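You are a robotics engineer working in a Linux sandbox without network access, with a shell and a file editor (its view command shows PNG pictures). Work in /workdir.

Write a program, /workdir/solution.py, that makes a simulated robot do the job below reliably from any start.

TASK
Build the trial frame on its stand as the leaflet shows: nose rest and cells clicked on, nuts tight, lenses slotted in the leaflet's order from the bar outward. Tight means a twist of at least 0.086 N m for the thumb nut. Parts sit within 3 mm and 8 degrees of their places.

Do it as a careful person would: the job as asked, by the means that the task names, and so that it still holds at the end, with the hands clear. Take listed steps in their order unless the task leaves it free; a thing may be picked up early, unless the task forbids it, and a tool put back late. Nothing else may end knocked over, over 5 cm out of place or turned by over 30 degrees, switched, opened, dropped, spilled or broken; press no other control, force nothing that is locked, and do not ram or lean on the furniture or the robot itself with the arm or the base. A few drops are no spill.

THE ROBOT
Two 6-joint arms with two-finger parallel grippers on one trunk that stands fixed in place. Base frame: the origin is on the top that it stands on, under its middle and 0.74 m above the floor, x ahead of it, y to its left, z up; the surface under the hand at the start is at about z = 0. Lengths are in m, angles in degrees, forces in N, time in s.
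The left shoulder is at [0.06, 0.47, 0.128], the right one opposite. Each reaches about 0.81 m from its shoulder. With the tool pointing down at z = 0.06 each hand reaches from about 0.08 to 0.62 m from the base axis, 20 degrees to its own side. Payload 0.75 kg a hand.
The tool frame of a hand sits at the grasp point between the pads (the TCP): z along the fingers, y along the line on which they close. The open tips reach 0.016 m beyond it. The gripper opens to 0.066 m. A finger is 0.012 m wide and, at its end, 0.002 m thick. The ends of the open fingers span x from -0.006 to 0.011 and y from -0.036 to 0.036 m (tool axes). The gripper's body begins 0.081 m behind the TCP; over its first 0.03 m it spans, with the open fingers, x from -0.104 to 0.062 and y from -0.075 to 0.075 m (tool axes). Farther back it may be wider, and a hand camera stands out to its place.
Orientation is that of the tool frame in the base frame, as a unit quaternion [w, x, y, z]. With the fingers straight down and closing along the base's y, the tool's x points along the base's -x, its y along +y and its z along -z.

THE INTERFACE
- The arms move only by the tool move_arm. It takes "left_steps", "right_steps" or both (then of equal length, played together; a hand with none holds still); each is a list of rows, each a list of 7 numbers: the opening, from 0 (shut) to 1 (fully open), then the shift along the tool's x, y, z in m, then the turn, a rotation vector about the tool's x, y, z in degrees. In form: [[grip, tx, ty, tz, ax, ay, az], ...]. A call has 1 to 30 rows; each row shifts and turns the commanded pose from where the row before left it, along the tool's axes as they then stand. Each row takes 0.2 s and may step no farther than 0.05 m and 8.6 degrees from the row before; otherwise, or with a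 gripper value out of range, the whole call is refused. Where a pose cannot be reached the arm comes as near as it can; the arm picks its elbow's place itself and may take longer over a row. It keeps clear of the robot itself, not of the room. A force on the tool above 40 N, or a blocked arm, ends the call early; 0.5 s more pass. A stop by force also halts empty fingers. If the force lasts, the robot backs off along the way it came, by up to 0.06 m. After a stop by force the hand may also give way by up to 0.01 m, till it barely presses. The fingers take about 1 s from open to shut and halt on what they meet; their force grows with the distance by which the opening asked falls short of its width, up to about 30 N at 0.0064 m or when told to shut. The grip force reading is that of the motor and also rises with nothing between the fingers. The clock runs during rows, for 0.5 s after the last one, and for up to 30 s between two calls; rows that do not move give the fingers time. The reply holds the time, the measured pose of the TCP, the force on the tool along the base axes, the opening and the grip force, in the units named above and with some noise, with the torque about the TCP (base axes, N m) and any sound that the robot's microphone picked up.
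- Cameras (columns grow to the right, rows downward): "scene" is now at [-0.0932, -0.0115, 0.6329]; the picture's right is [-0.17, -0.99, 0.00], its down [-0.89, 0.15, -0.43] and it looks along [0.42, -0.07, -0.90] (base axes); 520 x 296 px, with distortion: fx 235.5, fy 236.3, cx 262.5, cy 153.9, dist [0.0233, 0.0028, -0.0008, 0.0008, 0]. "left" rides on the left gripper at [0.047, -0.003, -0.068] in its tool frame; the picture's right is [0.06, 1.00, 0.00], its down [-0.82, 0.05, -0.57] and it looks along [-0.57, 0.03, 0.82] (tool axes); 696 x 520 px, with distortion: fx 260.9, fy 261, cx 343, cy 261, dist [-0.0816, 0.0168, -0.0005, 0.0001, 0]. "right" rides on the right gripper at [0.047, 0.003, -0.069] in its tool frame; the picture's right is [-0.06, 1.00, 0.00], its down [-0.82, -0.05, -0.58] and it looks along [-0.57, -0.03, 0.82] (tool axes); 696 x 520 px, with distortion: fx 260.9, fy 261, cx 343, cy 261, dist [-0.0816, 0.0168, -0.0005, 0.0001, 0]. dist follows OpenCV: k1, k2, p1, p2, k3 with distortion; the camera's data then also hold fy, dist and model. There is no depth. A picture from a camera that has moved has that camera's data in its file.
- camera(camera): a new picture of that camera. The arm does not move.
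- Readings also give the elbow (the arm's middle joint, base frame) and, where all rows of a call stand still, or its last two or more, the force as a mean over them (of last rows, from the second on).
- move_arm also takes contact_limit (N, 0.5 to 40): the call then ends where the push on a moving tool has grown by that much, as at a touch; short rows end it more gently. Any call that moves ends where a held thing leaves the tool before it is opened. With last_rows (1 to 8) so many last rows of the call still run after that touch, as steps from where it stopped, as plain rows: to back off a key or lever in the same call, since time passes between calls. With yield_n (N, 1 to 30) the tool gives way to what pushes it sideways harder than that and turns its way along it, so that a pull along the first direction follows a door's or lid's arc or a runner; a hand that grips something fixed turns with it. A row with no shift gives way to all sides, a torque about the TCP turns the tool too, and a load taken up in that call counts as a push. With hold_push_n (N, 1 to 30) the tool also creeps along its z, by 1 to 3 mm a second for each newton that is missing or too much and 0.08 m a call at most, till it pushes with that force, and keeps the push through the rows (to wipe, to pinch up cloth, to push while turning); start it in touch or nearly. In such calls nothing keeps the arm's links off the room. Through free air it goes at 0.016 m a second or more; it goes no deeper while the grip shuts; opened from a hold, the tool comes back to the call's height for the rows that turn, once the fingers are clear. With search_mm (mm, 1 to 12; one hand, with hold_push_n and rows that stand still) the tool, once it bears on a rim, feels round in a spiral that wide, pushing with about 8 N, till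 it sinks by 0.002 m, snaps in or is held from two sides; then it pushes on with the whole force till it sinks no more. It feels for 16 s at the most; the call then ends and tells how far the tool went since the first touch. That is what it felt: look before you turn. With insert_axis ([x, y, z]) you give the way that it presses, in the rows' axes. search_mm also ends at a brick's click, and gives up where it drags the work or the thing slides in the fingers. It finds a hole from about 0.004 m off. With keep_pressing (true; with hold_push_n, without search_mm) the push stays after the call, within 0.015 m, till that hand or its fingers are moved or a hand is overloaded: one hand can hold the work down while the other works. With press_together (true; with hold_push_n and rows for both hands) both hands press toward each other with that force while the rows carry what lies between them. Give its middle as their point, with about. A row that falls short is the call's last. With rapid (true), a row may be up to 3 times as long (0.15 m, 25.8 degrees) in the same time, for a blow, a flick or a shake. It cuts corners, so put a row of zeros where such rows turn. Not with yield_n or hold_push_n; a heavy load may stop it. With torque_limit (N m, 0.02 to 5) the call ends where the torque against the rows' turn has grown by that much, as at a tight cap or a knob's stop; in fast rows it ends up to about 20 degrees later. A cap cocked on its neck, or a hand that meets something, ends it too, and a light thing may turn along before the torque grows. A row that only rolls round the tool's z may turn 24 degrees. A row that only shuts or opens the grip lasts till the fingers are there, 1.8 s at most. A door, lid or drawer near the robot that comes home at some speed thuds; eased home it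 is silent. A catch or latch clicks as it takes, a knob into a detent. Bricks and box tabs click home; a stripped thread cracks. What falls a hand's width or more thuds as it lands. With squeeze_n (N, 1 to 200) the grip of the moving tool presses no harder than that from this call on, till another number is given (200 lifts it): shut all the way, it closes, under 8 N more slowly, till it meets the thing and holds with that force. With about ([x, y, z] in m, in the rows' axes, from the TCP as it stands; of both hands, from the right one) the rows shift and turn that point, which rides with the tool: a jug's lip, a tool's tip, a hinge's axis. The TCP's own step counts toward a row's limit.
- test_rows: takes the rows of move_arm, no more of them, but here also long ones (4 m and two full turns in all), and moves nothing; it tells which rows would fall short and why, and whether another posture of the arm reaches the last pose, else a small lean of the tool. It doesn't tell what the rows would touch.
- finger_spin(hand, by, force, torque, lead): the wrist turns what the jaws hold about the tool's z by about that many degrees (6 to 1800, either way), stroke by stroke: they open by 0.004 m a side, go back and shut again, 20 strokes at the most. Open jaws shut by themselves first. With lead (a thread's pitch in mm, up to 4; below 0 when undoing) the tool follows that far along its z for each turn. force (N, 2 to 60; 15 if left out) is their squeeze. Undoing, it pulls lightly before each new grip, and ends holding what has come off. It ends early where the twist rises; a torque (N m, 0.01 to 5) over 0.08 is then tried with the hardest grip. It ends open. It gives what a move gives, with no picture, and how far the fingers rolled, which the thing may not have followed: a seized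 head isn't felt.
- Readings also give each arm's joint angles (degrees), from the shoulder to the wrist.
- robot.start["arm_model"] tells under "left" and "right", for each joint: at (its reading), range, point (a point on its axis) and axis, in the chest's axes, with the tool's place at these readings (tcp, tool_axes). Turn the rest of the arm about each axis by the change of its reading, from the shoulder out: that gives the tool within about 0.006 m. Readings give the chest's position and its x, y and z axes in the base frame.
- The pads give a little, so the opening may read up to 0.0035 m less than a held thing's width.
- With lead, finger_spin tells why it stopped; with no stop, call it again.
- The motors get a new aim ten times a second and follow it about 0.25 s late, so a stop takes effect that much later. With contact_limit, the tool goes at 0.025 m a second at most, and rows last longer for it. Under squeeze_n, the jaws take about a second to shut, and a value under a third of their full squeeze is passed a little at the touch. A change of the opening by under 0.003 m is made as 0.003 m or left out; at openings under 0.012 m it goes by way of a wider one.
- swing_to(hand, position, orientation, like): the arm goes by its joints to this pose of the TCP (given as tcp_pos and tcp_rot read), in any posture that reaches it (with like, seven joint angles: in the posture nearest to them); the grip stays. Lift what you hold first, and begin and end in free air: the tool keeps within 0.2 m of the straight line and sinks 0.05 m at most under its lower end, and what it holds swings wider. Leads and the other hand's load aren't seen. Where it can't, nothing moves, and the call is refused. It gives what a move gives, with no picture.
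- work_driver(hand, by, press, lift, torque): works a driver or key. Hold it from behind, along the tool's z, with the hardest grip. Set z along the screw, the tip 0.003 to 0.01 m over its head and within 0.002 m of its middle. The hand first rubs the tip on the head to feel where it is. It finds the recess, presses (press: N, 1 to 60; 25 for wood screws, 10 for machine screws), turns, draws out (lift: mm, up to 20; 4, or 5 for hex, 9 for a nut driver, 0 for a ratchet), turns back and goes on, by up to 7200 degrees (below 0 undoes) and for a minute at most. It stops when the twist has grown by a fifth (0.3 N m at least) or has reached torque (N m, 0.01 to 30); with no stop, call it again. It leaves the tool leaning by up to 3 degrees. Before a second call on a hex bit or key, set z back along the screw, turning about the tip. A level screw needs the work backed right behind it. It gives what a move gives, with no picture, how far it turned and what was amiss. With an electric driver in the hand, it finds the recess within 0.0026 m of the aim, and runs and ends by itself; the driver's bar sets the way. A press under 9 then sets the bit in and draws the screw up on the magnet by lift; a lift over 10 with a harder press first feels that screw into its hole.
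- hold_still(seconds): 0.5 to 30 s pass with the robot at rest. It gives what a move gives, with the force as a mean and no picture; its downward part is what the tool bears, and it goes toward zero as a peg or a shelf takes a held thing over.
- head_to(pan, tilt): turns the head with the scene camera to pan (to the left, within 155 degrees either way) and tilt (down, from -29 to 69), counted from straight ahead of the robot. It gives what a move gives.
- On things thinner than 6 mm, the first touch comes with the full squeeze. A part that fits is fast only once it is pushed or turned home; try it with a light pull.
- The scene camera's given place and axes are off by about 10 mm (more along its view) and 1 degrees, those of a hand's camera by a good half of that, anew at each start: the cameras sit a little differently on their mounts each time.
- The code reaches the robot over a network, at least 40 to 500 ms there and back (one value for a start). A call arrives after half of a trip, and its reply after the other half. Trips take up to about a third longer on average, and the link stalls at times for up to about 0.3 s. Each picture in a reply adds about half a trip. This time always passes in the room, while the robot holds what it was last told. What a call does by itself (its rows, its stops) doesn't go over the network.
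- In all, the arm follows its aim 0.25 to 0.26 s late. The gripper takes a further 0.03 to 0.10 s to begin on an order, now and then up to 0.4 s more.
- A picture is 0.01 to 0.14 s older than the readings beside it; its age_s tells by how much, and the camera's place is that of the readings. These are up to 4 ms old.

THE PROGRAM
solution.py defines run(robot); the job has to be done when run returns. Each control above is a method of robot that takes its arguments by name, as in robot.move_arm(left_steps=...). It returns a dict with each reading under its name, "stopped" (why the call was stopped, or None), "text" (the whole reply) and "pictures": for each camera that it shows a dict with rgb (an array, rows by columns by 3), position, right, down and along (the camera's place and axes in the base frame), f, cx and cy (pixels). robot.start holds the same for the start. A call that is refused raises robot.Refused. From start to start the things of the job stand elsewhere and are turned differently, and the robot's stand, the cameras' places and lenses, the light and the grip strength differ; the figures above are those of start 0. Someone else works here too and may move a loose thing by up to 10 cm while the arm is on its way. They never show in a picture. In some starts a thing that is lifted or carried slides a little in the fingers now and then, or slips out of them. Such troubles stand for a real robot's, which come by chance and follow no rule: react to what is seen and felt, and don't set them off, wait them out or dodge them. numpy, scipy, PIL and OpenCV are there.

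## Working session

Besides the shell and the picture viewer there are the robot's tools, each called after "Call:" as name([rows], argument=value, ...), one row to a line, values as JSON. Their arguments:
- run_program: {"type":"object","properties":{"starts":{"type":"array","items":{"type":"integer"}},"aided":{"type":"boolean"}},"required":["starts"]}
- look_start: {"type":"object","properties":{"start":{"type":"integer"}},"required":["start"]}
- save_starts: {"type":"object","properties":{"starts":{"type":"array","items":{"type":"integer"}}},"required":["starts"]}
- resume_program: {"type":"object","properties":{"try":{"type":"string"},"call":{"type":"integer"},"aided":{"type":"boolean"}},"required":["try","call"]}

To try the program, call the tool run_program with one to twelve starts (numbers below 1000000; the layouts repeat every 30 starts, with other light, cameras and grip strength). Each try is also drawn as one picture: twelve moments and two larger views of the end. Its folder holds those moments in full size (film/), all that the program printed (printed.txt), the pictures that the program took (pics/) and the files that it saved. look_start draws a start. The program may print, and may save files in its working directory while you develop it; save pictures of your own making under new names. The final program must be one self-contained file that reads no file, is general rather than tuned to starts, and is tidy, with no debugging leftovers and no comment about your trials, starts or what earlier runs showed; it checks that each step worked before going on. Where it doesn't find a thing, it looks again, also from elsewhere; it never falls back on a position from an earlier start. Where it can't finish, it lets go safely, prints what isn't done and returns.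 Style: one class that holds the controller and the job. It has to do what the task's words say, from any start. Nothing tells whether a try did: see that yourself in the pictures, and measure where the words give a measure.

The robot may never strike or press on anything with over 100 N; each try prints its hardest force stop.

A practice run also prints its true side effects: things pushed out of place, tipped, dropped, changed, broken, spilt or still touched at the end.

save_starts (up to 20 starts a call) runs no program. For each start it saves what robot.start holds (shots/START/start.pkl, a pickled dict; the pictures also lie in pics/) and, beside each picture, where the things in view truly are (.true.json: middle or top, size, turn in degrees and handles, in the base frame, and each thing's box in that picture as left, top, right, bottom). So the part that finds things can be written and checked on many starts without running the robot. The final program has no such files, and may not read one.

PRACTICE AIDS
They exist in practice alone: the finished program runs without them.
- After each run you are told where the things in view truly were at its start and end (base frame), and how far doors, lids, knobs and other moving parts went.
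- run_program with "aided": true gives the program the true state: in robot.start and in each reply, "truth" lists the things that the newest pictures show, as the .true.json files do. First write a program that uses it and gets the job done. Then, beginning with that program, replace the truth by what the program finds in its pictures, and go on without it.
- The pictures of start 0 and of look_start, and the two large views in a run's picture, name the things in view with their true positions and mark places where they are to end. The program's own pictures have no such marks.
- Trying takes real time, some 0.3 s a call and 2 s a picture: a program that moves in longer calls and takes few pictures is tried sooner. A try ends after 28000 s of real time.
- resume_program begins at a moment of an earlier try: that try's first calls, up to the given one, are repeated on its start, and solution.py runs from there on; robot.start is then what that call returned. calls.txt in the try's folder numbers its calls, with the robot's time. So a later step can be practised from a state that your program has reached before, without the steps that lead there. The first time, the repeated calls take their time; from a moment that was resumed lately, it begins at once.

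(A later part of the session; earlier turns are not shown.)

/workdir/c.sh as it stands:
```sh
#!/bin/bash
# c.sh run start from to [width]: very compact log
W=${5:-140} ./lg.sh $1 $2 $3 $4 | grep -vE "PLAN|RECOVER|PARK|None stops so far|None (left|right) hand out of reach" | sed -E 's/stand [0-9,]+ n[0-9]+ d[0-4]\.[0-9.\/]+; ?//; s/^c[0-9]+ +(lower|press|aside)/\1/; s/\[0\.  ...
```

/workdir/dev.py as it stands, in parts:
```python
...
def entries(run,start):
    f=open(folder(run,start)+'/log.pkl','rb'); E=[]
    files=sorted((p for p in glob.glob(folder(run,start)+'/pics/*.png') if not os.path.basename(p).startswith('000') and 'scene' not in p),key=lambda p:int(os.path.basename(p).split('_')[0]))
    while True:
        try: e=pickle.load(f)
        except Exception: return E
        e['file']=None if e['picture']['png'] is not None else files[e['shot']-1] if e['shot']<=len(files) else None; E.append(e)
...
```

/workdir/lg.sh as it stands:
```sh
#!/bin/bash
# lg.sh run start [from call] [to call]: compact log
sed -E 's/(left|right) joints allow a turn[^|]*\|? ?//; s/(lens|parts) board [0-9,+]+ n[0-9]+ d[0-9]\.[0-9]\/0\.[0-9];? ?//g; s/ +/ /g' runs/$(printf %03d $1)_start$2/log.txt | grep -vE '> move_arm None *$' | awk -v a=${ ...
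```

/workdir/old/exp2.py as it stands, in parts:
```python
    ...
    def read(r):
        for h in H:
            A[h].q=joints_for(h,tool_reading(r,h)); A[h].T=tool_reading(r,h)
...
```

```bash
cd /workdir && ./c.sh 30 88 218 312 200 | cut -c1-700; K=arm,bar,stand python tr.py 30 88 40 90 | head -40 | cut -c1-200; python v.py 30 88 53 54 55 73 75 76 77 78
```

```text
c219 #48 R bar 57,62 n253 d0.5/0.1; right cell 57,58 n408 d0.7/0.4
c219 sits True [-0.3 -0.2 -0.1] 0.34 [-0.1]
c219 PICK left left side arm grasp[ 0. 55. 5.5]z[ 0. 0.3 -1. ]y[1. 0.] 32.80
c222 #49 L left side arm 71 n231 d0.4/0.4
c224 #50 L left side arm 73 n272 d0.3/0.3
aside [0.9]; lower 0.79 0.58 [-2.2 3.3 0.7] [-0.6 1.1]; lower -0.01 -0.47 [ 4.2 -3.4 -1.2] [0.8 0.2]; c233 opening 8.30
c235 #51 L left side arm 66,66 n276 d0.7/0.2
c235 INSERT left left side arm 22.80
c238 #52 L left side arm 55,66 n273 d5.2/0.9; bar 47,49 n88 d0.4/0.1
c240 #53 L left side arm 66,65 n261 d0.0/0.2; bar 44,49 n77 d0.4/0.6
c246 #54 L left side arm 65,66 n261 d0.1/0.2; !bar 28,39 n45
aside [1.4 1.4]; c253 #55 L left side arm 64,64 n261 d0.1/0.1; bar 39,45 n53 d0.3/0.1
aside [0.4 0.5]; lower 9.61 11.48 [ 1.4 -2.6 2.1] [0.4 0.1]; lower 6.61 8.65 [ 1.8 -1.5 6. ] [-0. 0.6]; lower 3.61 7.44 [ 2.6 -3.8 5.1] [-0. 0.6]; lower 0.61 3.21 [ 3.3 -4.6 9.5] [-0.1 1.]; lower -2.39 1.07 [ 6.1 -7. 4.7] [ 0.7 -0.2]; lower -5.39 -0.82 [-3.5 4.3 7.7] [ 1. -0.2]; lower -7.57 -1.15 [-0.3 0.2 12.3] [0.6 1.]; c264 #56 L bar 41,45 n88 d0.3/2.1; left side arm 53,54 n311 d2.9/2.5
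c264 sits True [ 0.7 -0.7 -1.6] 2.49 [-1.1]
c264 EXAMINE right side arm
c266 #57 L 
c268 #58 L 
c270 #59 L !lens board 0 n0
c270 best right side arm 1 0.65 [419. 262.3 10.6] up [-0. 0.1 1. ]
c270 best right side arm 24 0.65 [419. 262.3 10.6] up [-0. 0.1 1. ]
c270 PICK left right side arm grasp[ 0. 55. 5.5]z[ 0. -0. -1.]y[-1. 0.] 32.80
c272 #60 L right side arm 83 n199 d0.3/0.8
c274 #61 L right side arm 73 n269 d0.3/0.7
aside [1.3]; aside [0.4]; lower -1.00 -0.05 [ 0.6 -0.6 2.1] [ 1.1 -0.4]; c288 opening 8.30
c290 #62 L right side arm 61,62 n237 d0.3/0.3
c290 INSERT left right side arm 22.80
c292 #63 L !lens board 47 n101; right side arm 60,60 n237 d0.5/0.2; bar 42,50 n329 d1.5/2.3
c294 #64 L right side arm 62,63 n238 d0.1/0.2; bar 44,56 n408 d0.8/4.1
c300 #65 L right side arm 64,64 n237 d0.0/0.1; bar 53,54 n382 d0.2/0.1
aside [0.5 0.4]; lower 9.34 15.79 [ 2. -2.2 1.9] [0.1 0.6]; lower 6.34 10.47 [ 2.7 -5.6 2.4] [-0.1 0.2]; lower 3.34 1.88 [ 1.5 -3.9 1.5] [ 0. -0.5]; lower 0.34 1.00 [-0.8 2.5 1.6] [ 0.2 -0.8]; lower -2.66 0.66 [0.4 0. 8.8] [0.1 0.]; c309 #66 L bar 45,48 n422 d0.4/0.1; right side arm 64,64 n231 d0.5/0.5
c309 sits True [0.2 0.3 0.5] 0.52 [0.6]
c309 EXAMINE left nut
c311 #67 L 
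#53 c240 [insert] armL(-71,35,97 y0 t2)
#54 c246 [insert] armL(-72,39,85 y0 t2)
#55 c253 [insert] armL(-71,37,87 y0 t2)
#56 c264 [check_fit] bar(0,-31,76 y0 t5) armL(-70,35,70 y0 t8)
#64 c294 [insert] armR(68,32,97 y0 t1)
#65 c300 [insert] armR(69,33,83 y0 t0)
#66 c309 [check_fit] bar(0,-31,76 y0 t0) armR(69,32,67 y0 t0)
#75 c345 [insert] armL(-71,37,70 y-1 t7)
#77 c393 [check_fit] armL(-71,42,67 y-2 t0)
53 bar [-1  1  0] y0 t0; side arm [-71   1  30] y0 t2; nose rest [-1  0  0] y0 t0; cell [31  0  0] y-1 t0; cell [-32   0   0] y0 t0
54 bar [-1  1  0] y0 t0; side arm [-72   5  18] y0 t2; nose rest [-1  0  0] y0 t0; cell [31  0  0] y-1 t0; cell [-32   0   0] y0 t0
55 bar [-1  1  0] y0 t0; side arm [-71   3  20] y0 t2; nose rest [-1  0  0] y0 t0; cell [31  0  0] y-1 t0; cell [-32   0   0] y0 t0
73 bar [ 0 -1  0] y0 t0; side arm [69 -1  0] y0 t0; side arm [-70   2   3] y0 t7; nose rest [0 0 0] y0 t0; cell [31  0  0] y-1 t0; nut [-69  -3  41] y-112 t4; cell [-32   0   0] y0 t0
75 bar [0 0 0] y0 t0; side arm [69 -1  0] y0 t0; side arm [-71   3   3] y-1 t7; nose rest [0 0 0] y0 t0; cell [31  0  0] y-1 t0; nut [-72   0  15] y-111 t0; cell [-32   0   0] y0 t0
76 bar [ 0 -1  0] y0 t1; side arm [69 -1  0] y0 t0; side arm [-71   3   3] y-1 t8; nose rest [0 0 0] y0 t1; cell [31  0  0] y-1 t1; nut [-71   1  18] y-111 t0; cell [-32   0   0] y0 t1
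77 bar [ 0 -1  0] y0 t0; side arm [69  0  0] y0 t0; side arm [-71   8   0] y-2 t0; nose rest [-1  0  0] y0 t0; cell [31  0  0] y-1 t0; cell [-32   0   0] y0 t0
78 bar [ 0 -1  0] y0 t0; side arm [69  0  0] y0 t0; side arm [-71   8   0] y-2 t0; nose rest [-1  0  0] y0 t0; cell [31  0  0] y-1 t0; cell [-32   0   0] y0 t0
```

View /workdir/my/a.png

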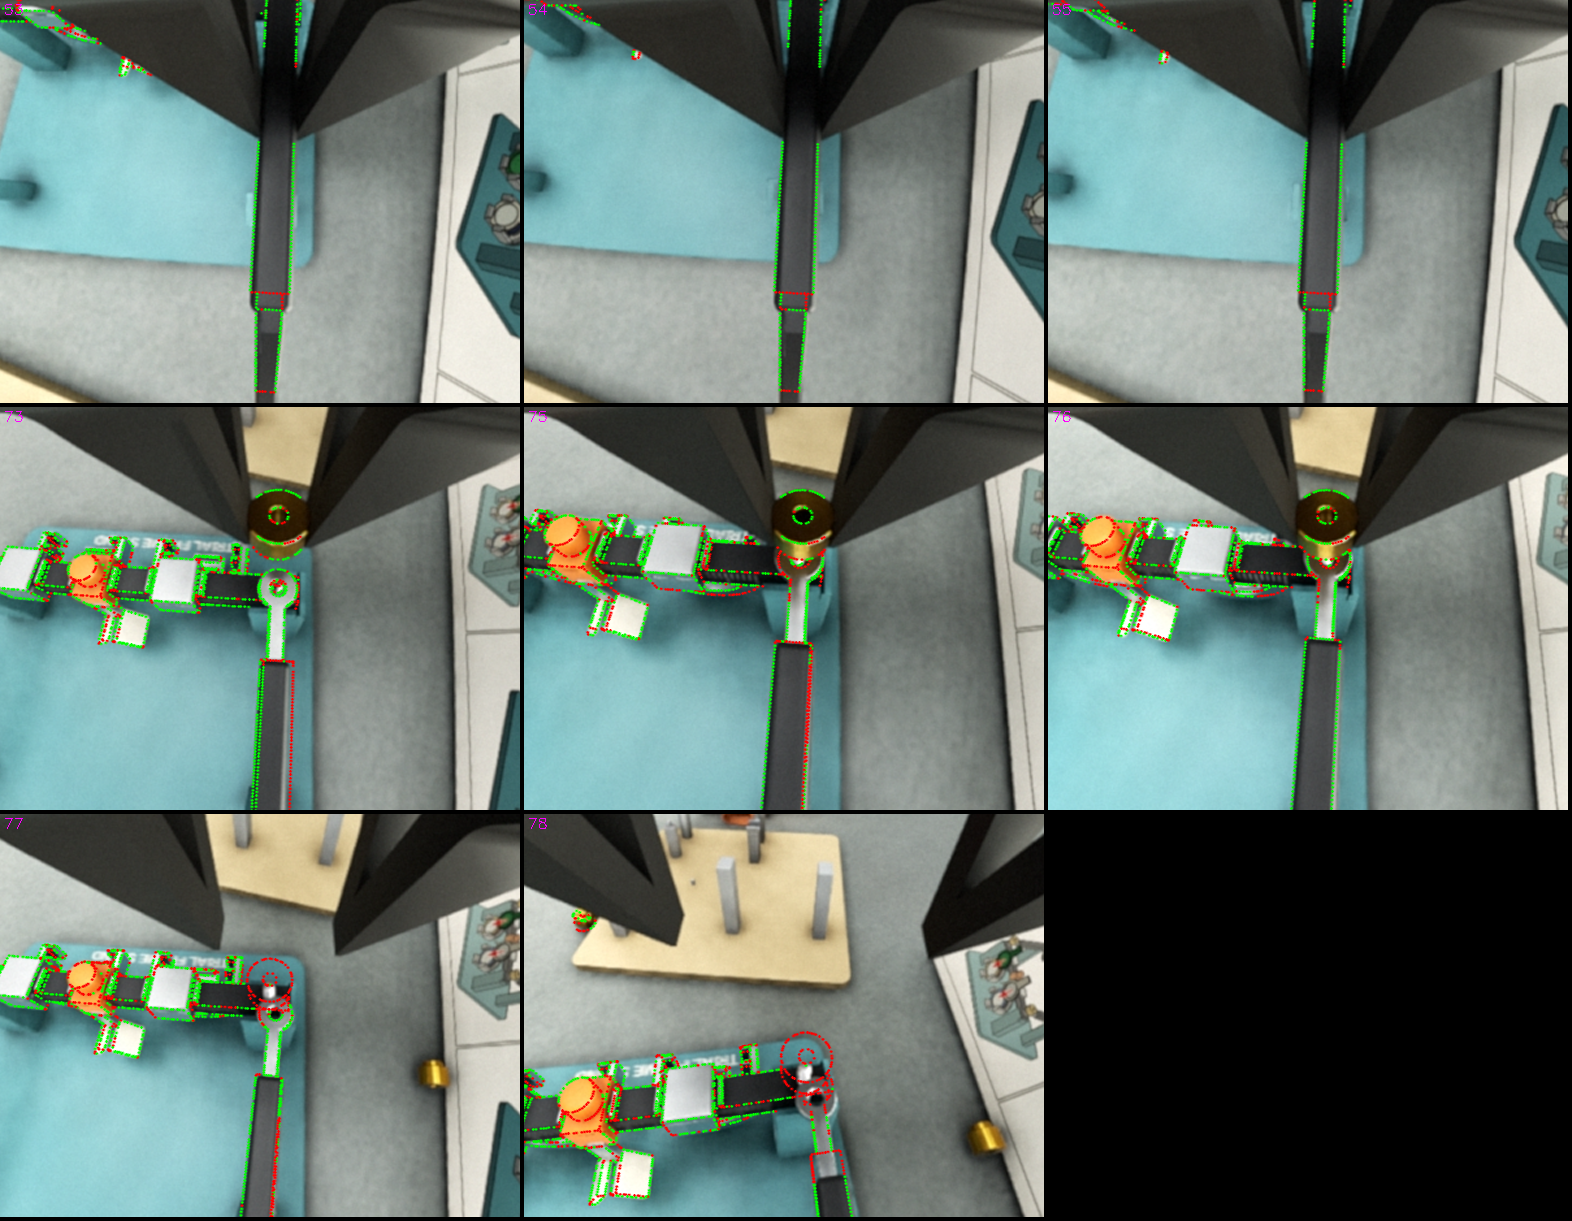

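```bash
cd /workdir && ./c.sh 30 79 470 600 200 | cut -c1-260; K=nut python tr.py 30 79 85 150 | head -40 | cut -c1-200
```

```text
c487 twists 32 4 -2 -1 4 -4 -3 3 -2 3 3 1 2 3 3 2 4 -2 2 2 3 3 -2 5 2 3 8 13 5 11 11 13 15 [ 1.1 -4.2 2.5]
c490 #93 L bar 42,45 n196 d0.4/0.5; left nut 55,56 n63 d0.6/1.7
c490 sits True [ 0.2 0.3 -0.3] 1.56 [-0.3]
c490 EXAMINE right nut
c492 #94 L 
c494 #95 L stand 72 n199 d0.7/0.1
c496 #96 L !lens board 35,36+4 n229; 
c496 best right nut 1 0.34 [245.8 151.6 9.7] up [-0. 0. -1.]
c496 best right nut 24 0.52 [245.5 152.5 7.5] up [-0. 1.]
c496 PICK left right nut grasp[0. 0. 8.5]z[ 0. -1. 0.3]y[1. 0.] 39.60
c498 #97 L !lens board 33,34+3 n180; right nut 42,43 n46 d0.4/0.7
c500 #98 L !lens board 36 n137; !right nut 0,0 n81
c500 SETBACK the right nut does not show
c501 EXAMINE right nut
c503 #99 L !lens board 30,31+4 n218; 
c505 #100 L stand 68,69 n384 d0.4/0.1
c507 #101 L 
c507 best right nut 24 0.09 [225.7 169.1 14.4] up [0. 1.]
c507 LOSE right nut
c507 FIND right nut
c507 SEARCH [right nut] [245.4 152.6] 130
c509 #102 L 
c511 #103 L stand 65,65 n330 d0.5/0.1
c513 #104 L !lens board 30,31+4 n222; 
c513 best right nut 24 0.45 [332.6 149.9 5.2] up [-0. 0. 1.]
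c513 EXAMINE right nut
c515 #105 L !lens board 30,30+4 n216; 
c517 #106 L 
c519 #107 L stand 65,65 n365 d0.5/0.1
c519 best right nut 24 0.39 [332. 148.7 8.9] up [ 0. -0. -1.]
c519 PICK left right nut grasp[0. 0. 5.]z[0. 0. 1.]y[1. 0.] [ 0. 0. 0. 0. 0. 150.] 39.60
c521 #108 L right nut 30,32 n66 d1.3/0.2
c523 #109 L right nut 41,41 n97 d1.6/0.7
aside [0.5]; lower 0.37 0.44 [0.1 1.4 1.7] [0.7 0.4]; lower -0.43 -1.57 [-1.9 -0.1 1.3] [-0. -0.5]; c532 opening 16.80
c534 #110 L right nut 30,34 n95 d0.8/0.0
c534 HAND_OVER right nut grasp[0. 0. 8.5]z[ 0.5 0. -0.9]y[ 0. -1.] [230. 5.8 181.6 79.8 80.9 -62.3]
c536 #111 L right nut 28,32 n97 d0.9/0.0
c538 #112 R !right nut 15,22 n49
c540 SETBACK the right nut does not show
c540 REVIEW_LOAD left
c543 #113 L right nut 28,29 n96 d0.2/0.0
c543 HAND_OVER right nut grasp[0. 0. 8.5]z[ 0.7 0. -0.7]y[0. 1.] [231.1 5.8 181.2 101.4 16.4 -28.2]
c545 #114 L !lens board 37,37 n567; right nut 27,29 n99 d0.7/0.0
c547 #115 R !right nut 22,24 n31
c549 SETBACK the right nut does not show
c549 REVIEW_LOAD left
c552 #116 L right nut 31,34 n98 d0.3/0.0
c552 HAND_OVER right nut grasp[0. 0. 8.5]z[ 0.5 0. -0.9]y[ 0. -1.] [230. 5.8 181.6 79.8 80.9 -62.4]
c555 #117 L right nut 26,30 n96 d1.1/0.0
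c557 #118 R !stand 50 n109; !right nut 15,19 n50
c559 SETBACK the right nut does not show
c559 REVIEW_LOAD left
c562 #119 L right nut 30,30 n97 d0.2/0.0
c562 HAND_OVER right nut grasp[0. 0. 8.5]z[-0.5 0. -0.9]y[0. 1.] [230. 5.8 181.6 79.8 -81. 62.4]
c565 #120 L !lens board 46,46 n471; right nut 32,30 n97 d0.3/0.0
c567 #121 R !right nut 20,25 n50
c569 SETBACK the right nut does not show
c569 REVIEW_LOAD left
c569 SET_ASIDE left
lower 16.68 16.10 [-1.8 6.1 0.5] [ 0.4 -0.8]; lower 13.68 15.17 [-2.4 6.2 -0.4] [-0.1 1.2]; lower 10.68 10.30 [ 0.1 -0.5 1.4] [-0. -0.2]; lower 7.68 7.70 [ 0.7 -1.1 1.9] [ 0.2 -0.1]; lower 4.68 4.11 [ 0. -1.1 2.2] [-0. 0.]; lower 1.68 1.81 [-0.4 -1.4 2.3] [ 0.
c582 FIND right nut
c582 SEARCH [right nut] [169.1 15.4] 130
c584 #122 L 
c586 #123 L stand 72,72 n495 d0.4/0.1
c588 #124 L stand 61,60 n223 d0.3/0.1
c588 best right nut 24 0.42 [169.1 10.6 8.8] up [ 0. 0. -1.]
c588 EXAMINE right nut
c590 #125 L stand 59,60 n237 d0.3/0.1
c592 #126 L 
c594 #127 L stand 73,73 n505 d0.4/0.0
c594 best right nut 1 0.35 [169.2 10.4 8.9] up [ 0. 0. -1.]
c594 best right nut 18 0.35 [169.2 10.3 8.8] up [ 0. 0. -1.]
c594 LOSE right nut
c594 SEARCH [right nut] [150 0] 150
c596 #128 L !parts board 45 n150
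c599 #129 R stand 65,67 n236 d0.6/0.1
#87 c405 [check_fit] nutL(-70,-30,88 y36 t0)
#90 c436 [check_fit] nutL(-71,-29,86 y103 t0)
#93 c490 [check_fit] nutL(-71,-29,86 y18 t0)
```

```bash
cd /workdir && cat v.py; python - <<'E'
exec(open('dev.py').read())
E=entries(30,79)
for e in E:
    if 94<=e['shot']<=127: print(e['shot'],[(t['centre'],t['tilt'],t['yaw']) for t in e['truth'] if 'nut' in t['name']])
E
python v.py 30 79 107 109 110 111 112 115 125 126 127
```

```text
# v.py run start shots... : pictures with the models after replaying the look; prints the truth of things on the stand
exec(open('dev.py').read())
run,s=int(sys.argv[1]),int(sys.argv[2]); E={e['shot']:e for e in entries(run,s)}; ims=[]
TN={'bridge bar':'bar','lens cell':'cell','thumb nut':'nut','nose rest':'nose rest','side arm':'side arm','minus sphere lens':'red lens','plus sphere lens':'black lens','minus cylinder lens':'yellow lens','plus cylinder lens':'blue lens','filter lens':'green lens','prism lens':'white lens'}
Z=float(os.environ.get('Z',1.3)); box_=[int(x) for x in os.environ.get('BOX','150,20,550,330').split(',')]
for a in sys.argv[3:]:
    e=E[int(a.rstrip('r'))]; B,arm=restore(e); p=pic(e); v=B.snap(arm,p)
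    if a[-1]!='r':
        B.track_plates(v)
        for t in B.parts:
            if t.state in('held','placed'): B.track(v,t)
    items=[] if a[-1]=='r' else [(t.shape,B.place_of(t),B.sight(v,t,B.place_of(t))[1]) for t in B.things if t.state!='unseen' and B.in_view(v,t)>0 and (t in B.parts or os.environ.get('P'))]
    im=draw(p['rgb'],v,items,Z,flip=False); x0,y0,x1,y1=[int(k*Z) for k in box_]; im=np.ascontiguousarray(im[y0:y1,x0:x1][::-1,::-1]); cv2.putText(im,a,(3,14),0,0.5,(255,0,255),1); ims.append(im)
    T=e['truth'] or []; S=[t for t in T if t['name']=='trial frame stand']
    if S and os.environ.get('T','1')=='1':
        S=turn_z(S[0]['yaw'],np.array(S[0]['centre'])*(1000,1000,0)); o=[]
        for t in T:
            if t['name'] in TN:
                c=carry(inv(S),np.array(t['centre'])*1000)
                if abs(c[0])<100 and abs(c[1])<90: o.append(f"{TN[t['name']]} {(c-SHAPES[TN[t['name']]].middle-(0,-30,76)).round().astype(int)} y{wrap(t['yaw']-yaw_of(S)):.0f} t{t['tilt']}")
        print(a,'; '.join(o))
tile(ims,width=int(os.environ.get('WIDTH',1600)))
94 [([0.248, 0.149, 0.007], 90, -1.0), ([0.267, -0.01, 0.086], 0, 23.0)]
95 [([0.248, 0.149, 0.007], 90, -1.0), ([0.267, -0.01, 0.086], 0, 23.0)]
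96 [([0.248, 0.149, 0.007], 90, -1.0), ([0.267, -0.01, 0.086], 0, 23.0)]
97 [([0.248, 0.149, 0.007], 90, -1.0), ([0.267, -0.01, 0.086], 0, 23.0)]
98 [([0.334, 0.145, 0.008], 90, -36.0), ([0.267, -0.01, 0.086], 0, 23.0)]
99 [([0.334, 0.145, 0.008], 90, -36.0), ([0.267, -0.01, 0.086], 0, 23.0)]
100 [([0.267, -0.01, 0.086], 0, 23.0)]
101 [([0.334, 0.145, 0.008], 90, -36.0), ([0.267, -0.01, 0.086], 0, 23.0)]
102 [([0.334, 0.145, 0.008], 90, -36.0), ([0.267, -0.01, 0.086], 0, 23.0)]
103 [([0.334, 0.145, 0.008], 90, -36.0), ([0.267, -0.01, 0.086], 0, 23.0)]
104 [([0.334, 0.145, 0.008], 90, -36.0), ([0.267, -0.01, 0.086], 0, 23.0)]
105 [([0.334, 0.145, 0.008], 90, -36.0), ([0.267, -0.01, 0.086], 0, 23.0)]
106 [([0.334, 0.145, 0.008], 90, -36.0), ([0.267, -0.01, 0.086], 0, 23.0)]
107 [([0.334, 0.145, 0.008], 90, -36.0), ([0.267, -0.01, 0.086], 0, 23.0)]
108 [([0.334, 0.145, 0.008], 90, -36.0), ([0.267, -0.01, 0.086], 0, 23.0)]
109 [([0.334, 0.145, 0.008], 90, -36.0), ([0.267, -0.01, 0.086], 0, 23.0)]
110 [([0.334, 0.144, 0.033], 90, 32.0), ([0.267, -0.01, 0.086], 0, 23.0)]
111 [([0.231, -0.003, 0.178], 53, 89.0), ([0.267, -0.01, 0.086], 0, 23.0)]
112 [([0.23, -0.002, 0.178], 53, 90.0), ([0.267, -0.01, 0.086], 0, 23.0)]
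113 [([0.157, -0.028, 0.11], 97, -126.0), ([0.267, -0.01, 0.086], 0, 23.0)]
114 [([0.233, 0.0, 0.177], 16, 81.0), ([0.267, -0.01, 0.086], 0, 23.0)]
115 [([0.233, 0.001, 0.177], 16, 81.0), ([0.267, -0.01, 0.086], 0, 23.0)]
116 [([0.15, 0.02, 0.112], 97, 115.0), ([0.267, -0.01, 0.086], 0, 23.0)]
117 [([0.229, 0.0, 0.177], 52, 90.0), ([0.267, -0.01, 0.086], 0, 23.0)]
118 [([0.229, 0.0, 0.176], 52, 90.0), ([0.267, -0.01, 0.086], 0, 23.0)]
119 [([0.157, -0.027, 0.114], 97, -126.0), ([0.267, -0.01, 0.086], 0, 23.0)]
120 [([0.236, 0.002, 0.179], 130, 90.0), ([0.267, -0.01, 0.086], 0, 23.0)]
121 [([0.237, 0.001, 0.18], 131, 90.0), ([0.267, -0.01, 0.086], 0, 23.0)]
122 [([0.17, 0.008, 0.007], 90, -71.0), ([0.267, -0.01, 0.086], 0, 23.0)]
123 [([0.17, 0.008, 0.007], 90, -71.0), ([0.267, -0.01, 0.086], 0, 23.0)]
124 [([0.17, 0.008, 0.007], 90, -71.0), ([0.267, -0.01, 0.086], 0, 23.0)]
125 [([0.17, 0.008, 0.007], 90, -71.0), ([0.267, -0.01, 0.086], 0, 23.0)]
126 [([0.17, 0.008, 0.007], 90, -71.0), ([0.267, -0.01, 0.086], 0, 23.0)]
127 [([0.17, 0.008, 0.007], 90, -71.0), ([0.267, -0.01, 0.086], 0, 23.0)]
107 bar [-1  1  0] y0 t0; side arm [69  0  0] y0 t0; side arm [-70   2   0] y-1 t0; nose rest [0 0 0] y-1 t0; cell [32  1  0] y0 t0; cell [-33   0   0] y0 t0; nut [-71   1   4] y18 t0
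109 bar [-1  1  0] y0 t0; side arm [69  0  0] y0 t0; side arm [-70   2   0] y-1 t0; nose rest [0 0 0] y-1 t0; cell [32  1  0] y0 t0; cell [-33   0   0] y0 t0; nut [-71   1   4] y18 t0
110 bar [-1  1  0] y0 t0; side arm [69  0  0] y0 t0; side arm [-70   2   0] y-1 t0; nose rest [0 0 0] y-1 t0; cell [32  1  0] y0 t0; cell [-33   0   0] y0 t0; nut [-71   1   4] y18 t0
111 bar [-1  1  0] y0 t0; side arm [69  0  0] y0 t0; side arm [-70   2   0] y-1 t0; nose rest [0 0 0] y-1 t0; cell [32  1  0] y0 t0; cell [-33   0   0] y0 t0; nut [-71   1   4] y18 t0
112 bar [-1  1  0] y0 t0; side arm [69  0  0] y0 t0; side arm [-70   2   0] y-1 t0; nose rest [0 0 0] y-1 t0; cell [32  1  0] y0 t0; cell [-33   0   0] y0 t0; nut [-71   1   4] y18 t0
115 bar [-1  1  0] y0 t0; side arm [69  0  0] y0 t0; side arm [-70   2   0] y-1 t0; nose rest [0 0 0] y-1 t0; cell [32  1  0] y0 t0; cell [-33   0   0] y0 t0; nut [-71   1   4] y18 t0
125 bar [-1  1  0] y0 t0; side arm [69  0  0] y0 t0; side arm [-70   2   0] y-1 t0; nose rest [0 0 0] y-1 t0; cell [32  1  0] y0 t0; cell [-33   0   0] y0 t0; nut [-71   1   4] y18 t0
126 bar [-1  1  0] y0 t0; side arm [69  0  0] y0 t0; side arm [-70   2   0] y-1 t0; nose rest [0 0 0] y-1 t0; cell [32  1  0] y0 t0; cell [-33   0   0] y0 t0; nut [-71   1   4] y18 t0
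127 bar [-1  1  0] y0 t0; side arm [69  0  0] y0 t0; side arm [-70   2   0] y-1 t0; nose rest [0 0 0] y-1 t0; cell [32  1  0] y0 t0; cell [-33   0   0] y0 t0; nut [-71   1   4] y18 t0
```

View /workdir/my/a.png

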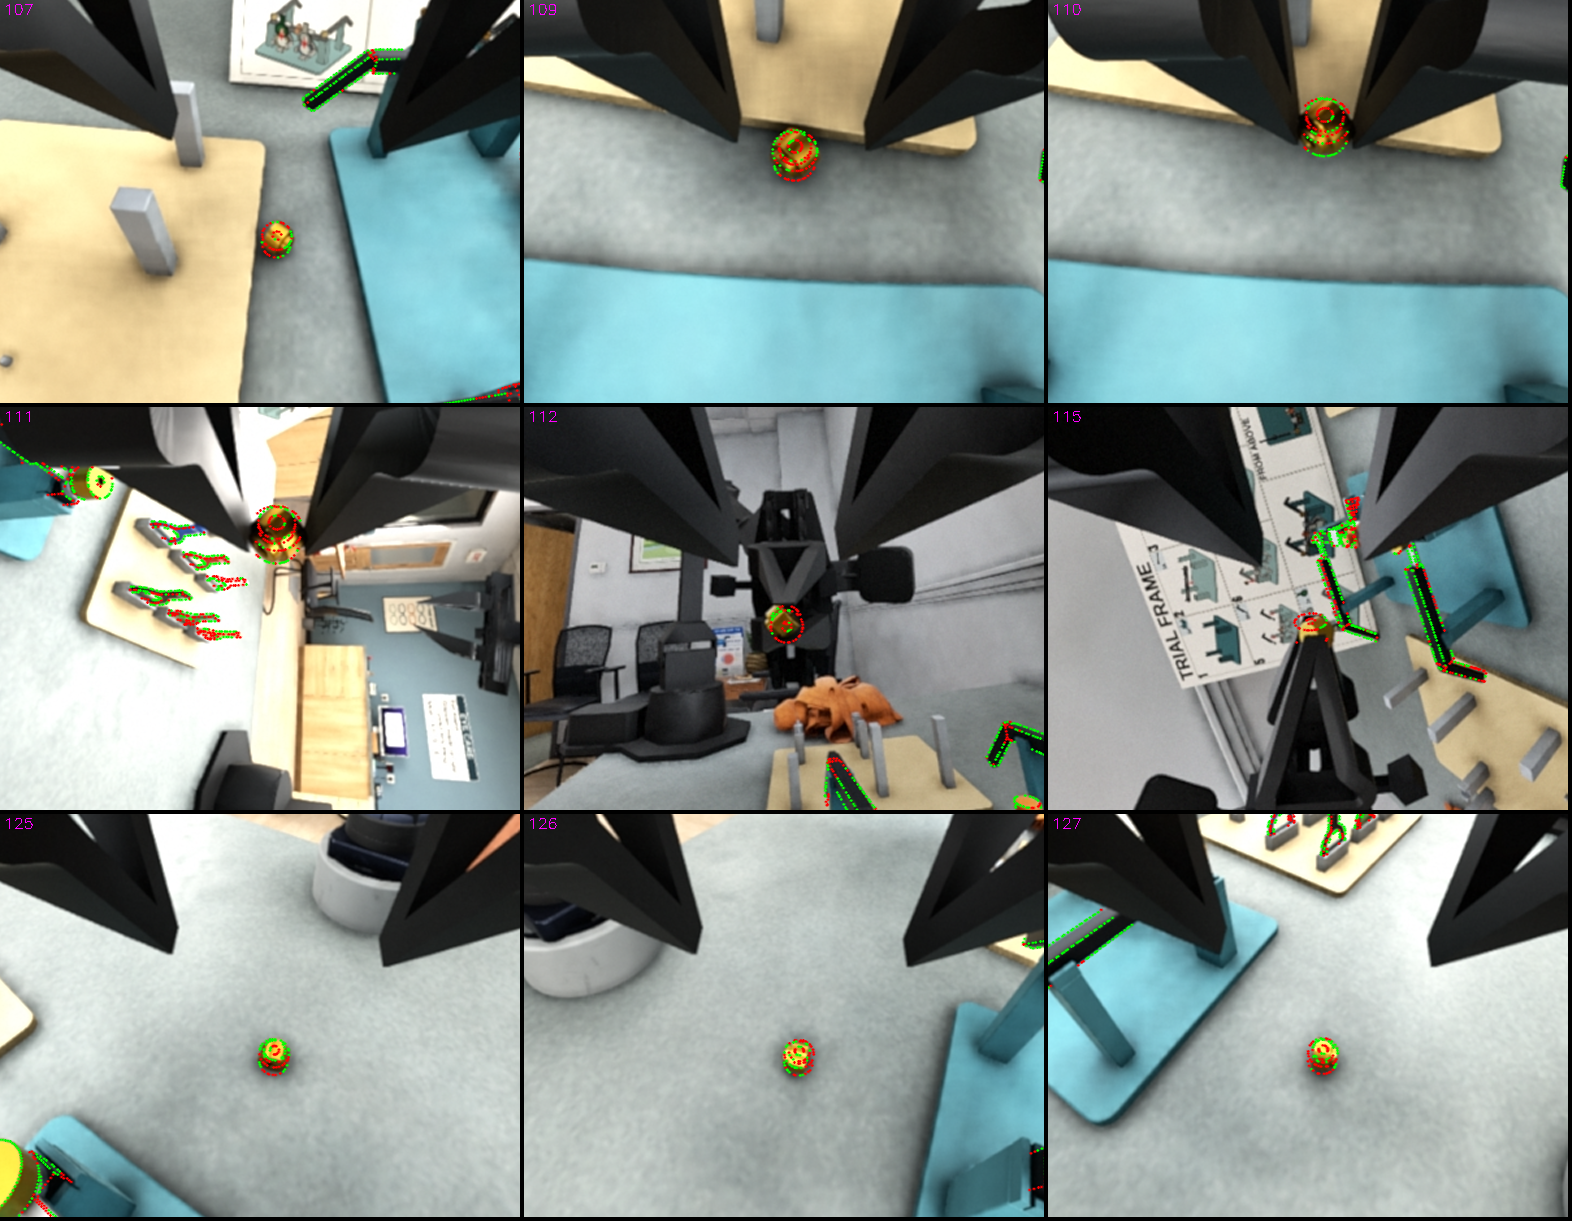

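```bash
cd /workdir && cat src/c_vision.py
```

```text
# ---------------------------------------------------------------------------
# Pictures, and the fitting of shapes to the edges seen in them.
# ---------------------------------------------------------------------------

# Direction of each paint in the plane of log colour ratios, the leeway of that
# direction, and the least and most strength of the colour.
PAINTS = {'teal': (161, 14, 0.22, 9), 'wood': (9, 14, 0.16, 0.85), 'orange': (-7, 12, 0.6, 9),
          'brass': (17, 9, 0.72, 9), 'red': (-25, 16, 0.35, 9), 'blue': (186, 13, 0.3, 9),
          'yellow': (16, 9, 0.72, 9), 'green': (110, 38, 0.17, 9)}


def ramp(x, low, high):
    return np.clip((x - low) / (high - low), 0, 1)


def colour_ratios(image):
    r, g, b = np.moveaxis(np.log(image + 8), -1, 0)
    return r - b, g - (r + b) / 2


def grey_level(rgb):
    """The colour that the grey bench top has in a picture."""
    pixels = cv2.resize(np.float32(rgb), None, fx=0.25, fy=0.25, interpolation=cv2.INTER_AREA).reshape(-1, 3)
    warm, green = colour_ratios(pixels)
    lit, middle = pixels.mean(1) > 60, (0.0, 0.04)
    for reach in (0.25, 0.15, 0.08):
        near = lit & (np.hypot(warm - middle[0], green - middle[1]) < reach)
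        if near.sum() < 50:
            return np.full(3, 140.0)
        middle = np.median(warm[near]), np.median(green[near])
    return np.median(pixels[near], 0)


def make_view(picture, white):
    """A picture of a hand camera, with the maps that the fitting needs."""
    raw = cv2.GaussianBlur(np.float32(picture['rgb']), (0, 0), 0.6)
    image = raw * np.float32(130 / white)
    grey = image.mean(2, keepdims=True)
    vivid = grey + 1.6 * (image - grey)
    warm, green = colour_ratios(image)
    return SimpleNamespace(
        focal=np.array([picture['f'], picture.get('fy', picture['f'])]),
        centre=np.array([picture['cx'], picture['cy']]), dist=np.array(picture.get('dist', np.zeros(5)), float),
        size=np.array(image.shape[1::-1]), grey=grey[..., 0], paints={}, pose=np.eye(4),
        slope_x=cv2.Scharr(vivid, -1, 1, 0, scale=1 / 32), slope_y=cv2.Scharr(vivid, -1, 0, 1, scale=1 / 32),
        hue=np.degrees(np.arctan2(green, warm)), strength=np.hypot(warm, green),
        glare=ramp(raw[..., 0], 238, 250) * ramp(raw[..., 1], 205, 230), clear=np.ones(raw.shape[:2], np.float32))


def paint(view, name):
    """For each pixel, how well it agrees with a material (0 to 1)."""
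    if name not in view.paints:
        if name in PAINTS:
            hue, leeway, least, most = PAINTS[name]
            leeway = leeway + 20 * ramp(view.grey, 24, 10)
            out = (ramp(np.abs(wrap(view.hue - hue)), 1.5 * leeway, 0.7 * leeway)
                   * ramp(view.strength, 0.6 * least, 1.2 * least) * ramp(view.strength, 1.2 * most, 0.9 * most))
        elif name in ('dark', 'black'):
            out = ramp(view.grey, 105, 65) * ramp(view.strength, 0.6, 0.35)
        elif name in ('pale', 'white'):
            out = ramp(view.grey, 50, 90) * ramp(view.strength, 0.42, 0.25)
        else:
            out = ramp(view.strength, 0.7, 0.3)
        view.paints[name] = np.float32(np.maximum(out, 0.8 * view.glare) if name in ('brass', 'steel') else out)
    return view.paints[name]


def project(view, points):
    """Pixels of points that are given in the camera's frame."""
    z = np.maximum(points[..., 2], 5.0)
    x, y = np.clip(points[..., 0] / z, -3, 3), np.clip(points[..., 1] / z, -3, 3)
    k1, k2, p1, p2, k3 = view.dist
    r2 = x * x + y * y
    gain = 1 + r2 * (k1 + r2 * (k2 + r2 * k3))
    return np.stack([x * gain + 2 * p1 * x * y + p2 * (r2 + 2 * x * x),
                     y * gain + 2 * p2 * x * y + p1 * (r2 + 2 * y * y)], -1) * view.focal + view.centre


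def pixels_of(view, points):
    """Pixels of points that are given in the room's frame."""
    return project(view, carry(inv(view.pose), points))


def sample(image, pixels):
    """Values of a map at pixels; they are zero beyond its border."""
    if pixels.size == 0:
        return np.zeros(pixels.shape[:-1] + image.shape[2:], np.float32)
    flat = np.ascontiguousarray(pixels, np.float32).reshape(-1, pixels.shape[-2], 2)
    return cv2.remap(image, flat, None, cv2.INTER_LINEAR).reshape(pixels.shape[:-1] + image.shape[2:])


def mask_out(view, solids):
    """Mark as not clear the picture's border and what convex solids (in the camera's frame) cover."""
    mask = np.ones(view.grey.shape, np.uint8)
    mask[1:-1, 1:-1] = 0
    for corners in solids:
        points = np.vstack([t * corners[:, None] + (1 - t) * corners for t in (0.25, 0.5)]).reshape(-1, 3)
        points = points[points[:, 2] > 5]
        if len(points) > 2:
            cv2.fillConvexPoly(mask, cv2.convexHull(project(view, points).round().astype(np.int32)), 1)
    view.clear = np.float32(1 - cv2.dilate(mask, np.ones((5, 5))))


def outline(view, shape, place, others=(), step=3.0):
    """The edge points of a shape that a view should show; all places are in the camera's frame."""
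    eye = inv(place)[:3, 3]
    sight = eye - shape.point
    front1, front2 = np.sum(shape.n1 * sight, 1) > 0, np.sum(shape.n2 * sight, 1) > 0
    rim = front1 ^ front2
    k = np.flatnonzero(rim | (front1 & front2 & ~shape.smooth))
    seen = carry(place, shape.point[k])
    pixel = project(view, seen)
    along = (project(view, seen + 0.1 * shape.tangent[k] @ place[:3, :3].T) - pixel) * 10
    keep = ((shape.rank[k] < np.linalg.norm(along, axis=1) * shape.length[k] / step)
            & (sample(view.clear, pixel) > 0.5) & (seen[:, 2] > 15))
    for other, where in [(shape, place), *others]:
        back = inv(where)
        keep[keep] = ~hidden_by(other, back[:3, 3], carry(back, seen[keep]))
    k, seen, pixel = k[keep], seen[keep], pixel[keep]
    normal = unit(along[keep])[:, ::-1] * (1, -1)
    inward = project(view, seen + 0.1 * shape.inward[k] @ place[:3, :3].T) - pixel
    normal *= np.where(np.sum(normal * inward, 1) > 0, -1, 1)[:, None]
    # How the points move across their edges when the shape moves along and about its own axes.
    slope = np.stack([np.sum((project(view, seen + 0.05 * axis) - pixel) * normal, 1) * 20
                      for axis in place[:3, :3].T], 1)
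    return SimpleNamespace(pixel=pixel, normal=normal, rim=rim[k], material=shape.material[k], point=shape.point[k],
                           jacobian=np.c_[slope, np.cross(shape.point[k], slope) * RAD])


def find_edges(view, line, reach, count=5):
    """Look across each point of an outline for the strongest steps; gives their offsets and weights."""
    step = 0.5 if reach < 12 else 1.0
    s = np.arange(-reach - step, reach + 1.5 * step, step)
    n = np.float32(line.normal[:, None])
    at = line.pixel[:, None] + s[None, :, None] * n
    gx, gy = sample(view.slope_x, at), sample(view.slope_y, at)
    across = np.sum((gx * n[..., :1] + gy * n[..., 1:]) ** 2, 2)
    askew = np.sum(gx ** 2 + gy ** 2, 2) - across
    size = np.sqrt(across)
    left, mid, right, at = size[:, :-2], size[:, 1:-1], size[:, 2:], at[:, 1:-1]
    contrast = np.sqrt(np.maximum(across - 2 * askew, 0))[:, 1:-1] / (sample(view.grey, at) + 50)
    weight = contrast ** 2 / (contrast ** 2 + 0.045 ** 2) * ((mid >= left) & (mid > right))
    weight *= sample(view.clear, at) > 0.5
    for m in np.unique(line.material):
        rows = line.material == m
        inner = sample(paint(view, MATERIALS[m]), at[rows] - 1.6 * n[rows])
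        outer = sample(paint(view, MATERIALS[m]), at[rows] + 1.6 * n[rows])
        weight[rows] *= 0.08 + 0.92 * np.where(line.rim[rows, None], inner, np.sqrt(inner * outer))
    offset = s[1:-1] + step * np.clip((left - right) / (2 * (left + right - 2 * mid) - 1e-6), -0.5, 0.5)
    best = np.argsort(-weight, 1)[:, :count]
    return np.take_along_axis(offset, best, 1), np.take_along_axis(weight, best, 1)


def borne_out(offset, weight, shift, blur):
    """For each edge point, how well an edge in the picture bears it out (0 to 1)."""
    return (weight * np.exp(-0.5 * ((offset - shift[..., None]) / blur) ** 2)).max(-1)


def settle(offset, weight, jacobian, x, mean, stiffness, blurs):
    """Move x till the edge points lie on the edges found; gives x and the edges' information."""
    for blur in blurs:
        miss = offset - (jacobian @ x)[:, None]
        share = weight * np.exp(-0.5 * (miss / blur) ** 2)
        share /= (share.sum(1, keepdims=True) + 0.15) * max(1.2, blur) ** 2
        information = jacobian.T @ (jacobian * share.sum(1)[:, None])
        force = jacobian.T @ np.sum(share * miss, 1) - stiffness @ (x - mean)
        x = x + np.linalg.solve(information + stiffness, force)
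    return x, information


def align(sights, shape, prior, cov, leeway=12):
    """Fit a shape to the edges in one or more views, near a pose in the room with a covariance.

    Each sight is a view with the other shapes that may hide it there. The leeway bounds the search,
    in pixels. Gives the pose, the edges' information and pull there, and the share of them that was seen.
    """
    stiffness, place, reach = np.linalg.inv(cov), prior, None
    for turn in range(7):
        lines = [outline(view, shape, inv(view.pose) @ place, others) for view, others in sights]
        jacobian = np.vstack([line.jacobian for line in lines])
        if len(jacobian) < 12:
            return SimpleNamespace(place=prior, support=0.0, count=0, reach=0)
        if reach is None:
            doubt = np.linalg.inv(stiffness + jacobian.T @ jacobian * 2 / (len(jacobian) * leeway ** 2))
            widest = reach = np.clip(3 * np.sqrt(np.sum(jacobian @ doubt * jacobian, 1).mean()), 4, 45)
        found = [find_edges(view, line, reach) for (view, _), line in zip(sights, lines) if len(line.pixel)]
        offset, weight = (np.vstack(column) for column in zip(*found))
        mean, blurs = twist(inv(place) @ prior), np.geomspace(max(1.3, reach / 6), max(0.9, reach / 16), 6)
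        starts = np.zeros((1, 6))
        if turn == 0 and reach > 5:
            starts = np.random.default_rng(0).normal(size=(int(40 * reach), 6)) @ np.linalg.cholesky(doubt).T
            starts[0] = 0
            few = slice(None, None, 1 + len(jacobian) // 120)
            scores = borne_out(offset[few], weight[few], starts @ jacobian[few].T, blurs[0]).sum(1)
            starts = starts[np.argsort(-scores)[:6]]
        fits = [settle(offset, weight, jacobian, x, mean, stiffness, blurs) for x in starts]
        scores = [borne_out(offset, weight, jacobian @ x, blurs[-1]).sum()
                  - 0.5 * (x - mean) @ stiffness @ (x - mean) for x, _ in fits]
        x, information = fits[int(np.argmax(scores))]
        place = stepped(place, x)
        if reach <= 4 and np.abs(jacobian @ x).mean() < 0.5:
            break
        reach = max(4, reach / 3)
    seen = borne_out(offset, weight, jacobian @ x, 1.0)
    rim = np.concatenate([line.rim for line in lines])
    return SimpleNamespace(place=place, information=information, pull=stiffness @ (x - mean), lines=lines,
                           count=len(seen), seen=seen, reach=widest, prior=prior,
                           support=np.average(seen, weights=np.where(rim, 1, 0.4)))


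def level_grid(xs, ys, z):
    return np.stack(np.broadcast_arrays(xs[None, :], ys[:, None], z), -1)


def peaks(score, count, apart):
    """Rows and columns of the highest spots of a map that lie some way apart."""
    top = score >= cv2.dilate(score, np.ones((2 * apart + 1,) * 2, np.uint8))
    rows, columns = np.nonzero(top & (score > 0))
    best = np.argsort(-score[rows, columns])[:count]
    return list(zip(rows[best], columns[best]))


def plate_spots(view, material, half, count):
    """Poses at which a flat rectangle of a material may lie on the bench."""
    cell = 4.0
    xs, ys = np.arange(-20, 620, cell), np.arange(-520, 520, cell)
    pixels = pixels_of(view, level_grid(xs, ys, 8))
    clear = sample(view.clear, pixels)
    evidence = sample(paint(view, material), pixels) * clear
    near = np.arange(-42, 43) * cell
    yaws = np.arange(0, 90 if half[0] == half[1] else 180, 5)
    scores = []
    for yaw in yaws:
        out = (np.abs(level_grid(near, near, 0) @ rot((0, 0, yaw)))[..., :2] - half).max(-1)
        inside, around = np.float32(out < 0), np.float32((out > 2) & (out < 18))
        scores.append(cv2.filter2D(evidence - 0.35 * clear, -1, inside, borderType=cv2.BORDER_CONSTANT)
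                      - 1.5 * cv2.filter2D(evidence, -1, around, borderType=cv2.BORDER_CONSTANT))
    score = np.max(scores, 0) * np.float32(cell ** 2 / (4 * half[0] * half[1])) - np.float32(0.12)
    return [pose((xs[c], ys[r], 0), (0, 0, yaws[np.argmax([s[r, c] for s in scores])]))
            for r, c in peaks(score, count, 25)]


def upright_support(fit):
    """The share of a plate's posts and holders that a fit bears out."""
    upright = np.concatenate([line.point[:, 2] > 12 for line in fit.lines])
    return fit.seen[upright].sum() / (upright.sum() + 20)


def edge_maps(view, known):
    """How strong the edges of a view are in eight directions, apart from those along known outlines."""
    mask = np.zeros(view.grey.shape, np.uint8)
    for line in known:
        mask[tuple(line.pixel.round().astype(int).T[::-1])] = 1
    fresh = view.clear * (1 - 0.8 * cv2.dilate(mask, np.ones((3, 3))))
    xx, xy, yy = (np.sum(a * b, 2) / (view.grey + 50) ** 2 for a, b in (
        (view.slope_x, view.slope_x), (view.slope_x, view.slope_y), (view.slope_y, view.slope_y)))
    maps = []
    for k in range(8):
        c, s = math.cos(k * math.pi / 8), math.sin(k * math.pi / 8)
        contrast = np.maximum(5 * (c * c * xx + 2 * c * s * xy + s * s * yy) - 4 * (xx + yy), 0)
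        maps.append(cv2.GaussianBlur(np.float32(contrast / (contrast + 0.06 ** 2) * fresh), (0, 0), 1.0))
    return maps


def top_outline(shape, rest, count):
    """Some of the level edges that a resting shape shows from above: points, inward directions, materials."""
    point, tangent, inward = carry(rest, shape.point), *(v @ rest[:3, :3].T for v in (shape.tangent, shape.inward))
    up1, up2 = shape.n1 @ rest[2, :3] > 0.05, shape.n2 @ rest[2, :3] > 0.05
    k = np.flatnonzero((up1 ^ up2) & (np.abs(tangent[:, 2]) < 0.6))
    k = k[~hidden_by(shape, carry(inv(rest), 3000 * EZ), shape.point[k])]
    k = k[np.argsort(shape.rank[k] / shape.length[k])[:count]]
    across = unit(np.cross(tangent[k], EZ))
    return point[k], across * np.where(np.sum(across * inward[k], 1) < 0, -1, 1)[:, None], shape.material[k]


def sweep(views, edges, shape, rests, low, high, count):
    """The likeliest poses of a shape that lies on the bench or on a plate, between two corners."""
    cell, layer = 2.0, 4.0
    pad = int(shape.radius / cell) + 3
    xs, ys = (np.arange(a - pad * cell, b + pad * cell, cell) for a, b in zip(low, high))
    middle = np.r_[(low + high) / 2, 0]

    @functools.cache
    def seen_from(level):
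        pixels = [pixels_of(view, level_grid(xs, ys, level * layer)) for view in views]
        return pixels, 255 / np.maximum(sum(sample(view.clear, p) for view, p in zip(views, pixels)), 1)

    @functools.cache
    def evidence(level, channel):
        (pixels, scale), total = seen_from(level), 0
        for view, maps, p in zip(views, edges, pixels):
            if isinstance(channel, str):
                total += sample(paint(view, channel) * view.clear, p)
            else:
                dx, dy = np.diff(pixels_of(view, [middle, middle + rot((0, 0, 22.5 * channel)) @ EY]), axis=0)[0]
                total += sample(maps[round(math.atan2(dx, -dy) * 8 / math.pi) % 8], p)
        return np.uint16(total * scale)

    def mean_over(points, channels):
        total = np.zeros((len(ys) - 2 * pad, len(xs) - 2 * pad), np.uint16)
        for (x, y, level), channel in zip((points / (cell, cell, layer)).round().astype(int).tolist(), channels):
            total += evidence(level, channel)[pad + y:y - pad, pad + x:x - pad]
        return total * np.float32(1 / 255 / len(points))

    found = []
    for rest in rests:
        point, inward, material = top_outline(shape, rest, 70)
        for yaw, level in itertools.product(np.linspace(0, 360, int(1.3 * shape.radius), False), (0, PLATE_TOP)):
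            turn = turn_z(yaw, (0, 0, level))
            at, towards = carry(turn, point), inward @ turn[:3, :3].T
            channels = np.round(np.arctan2(towards[:, 1], towards[:, 0]) * 8 / math.pi).astype(int) % 8
            score = (mean_over(at, channels.tolist())
                     * mean_over((at + 1.5 * towards)[::3], [MATERIALS[m] for m in material[::3]]))
            found += [(score[r, c], pose((xs[c + pad], ys[r + pad], 0)) @ turn @ rest) for r, c in peaks(score, 3, 5)]
    best = []
    for _, place in sorted(found, key=lambda f: -f[0]):
        near = [b for b in best if np.linalg.norm(carry(b, shape.middle) - carry(place, shape.middle)) < 12]
        if len(near) < 6 and all(np.linalg.norm(gap(b, place)[3:]) > 25 for b in near):
            best.append(place)
        if len(best) == count:
            break
    return best


def merit(fit):
    """A fit's support, marked down where it rests on few edges."""
    return fit.support * fit.count / (fit.count + 15)
```

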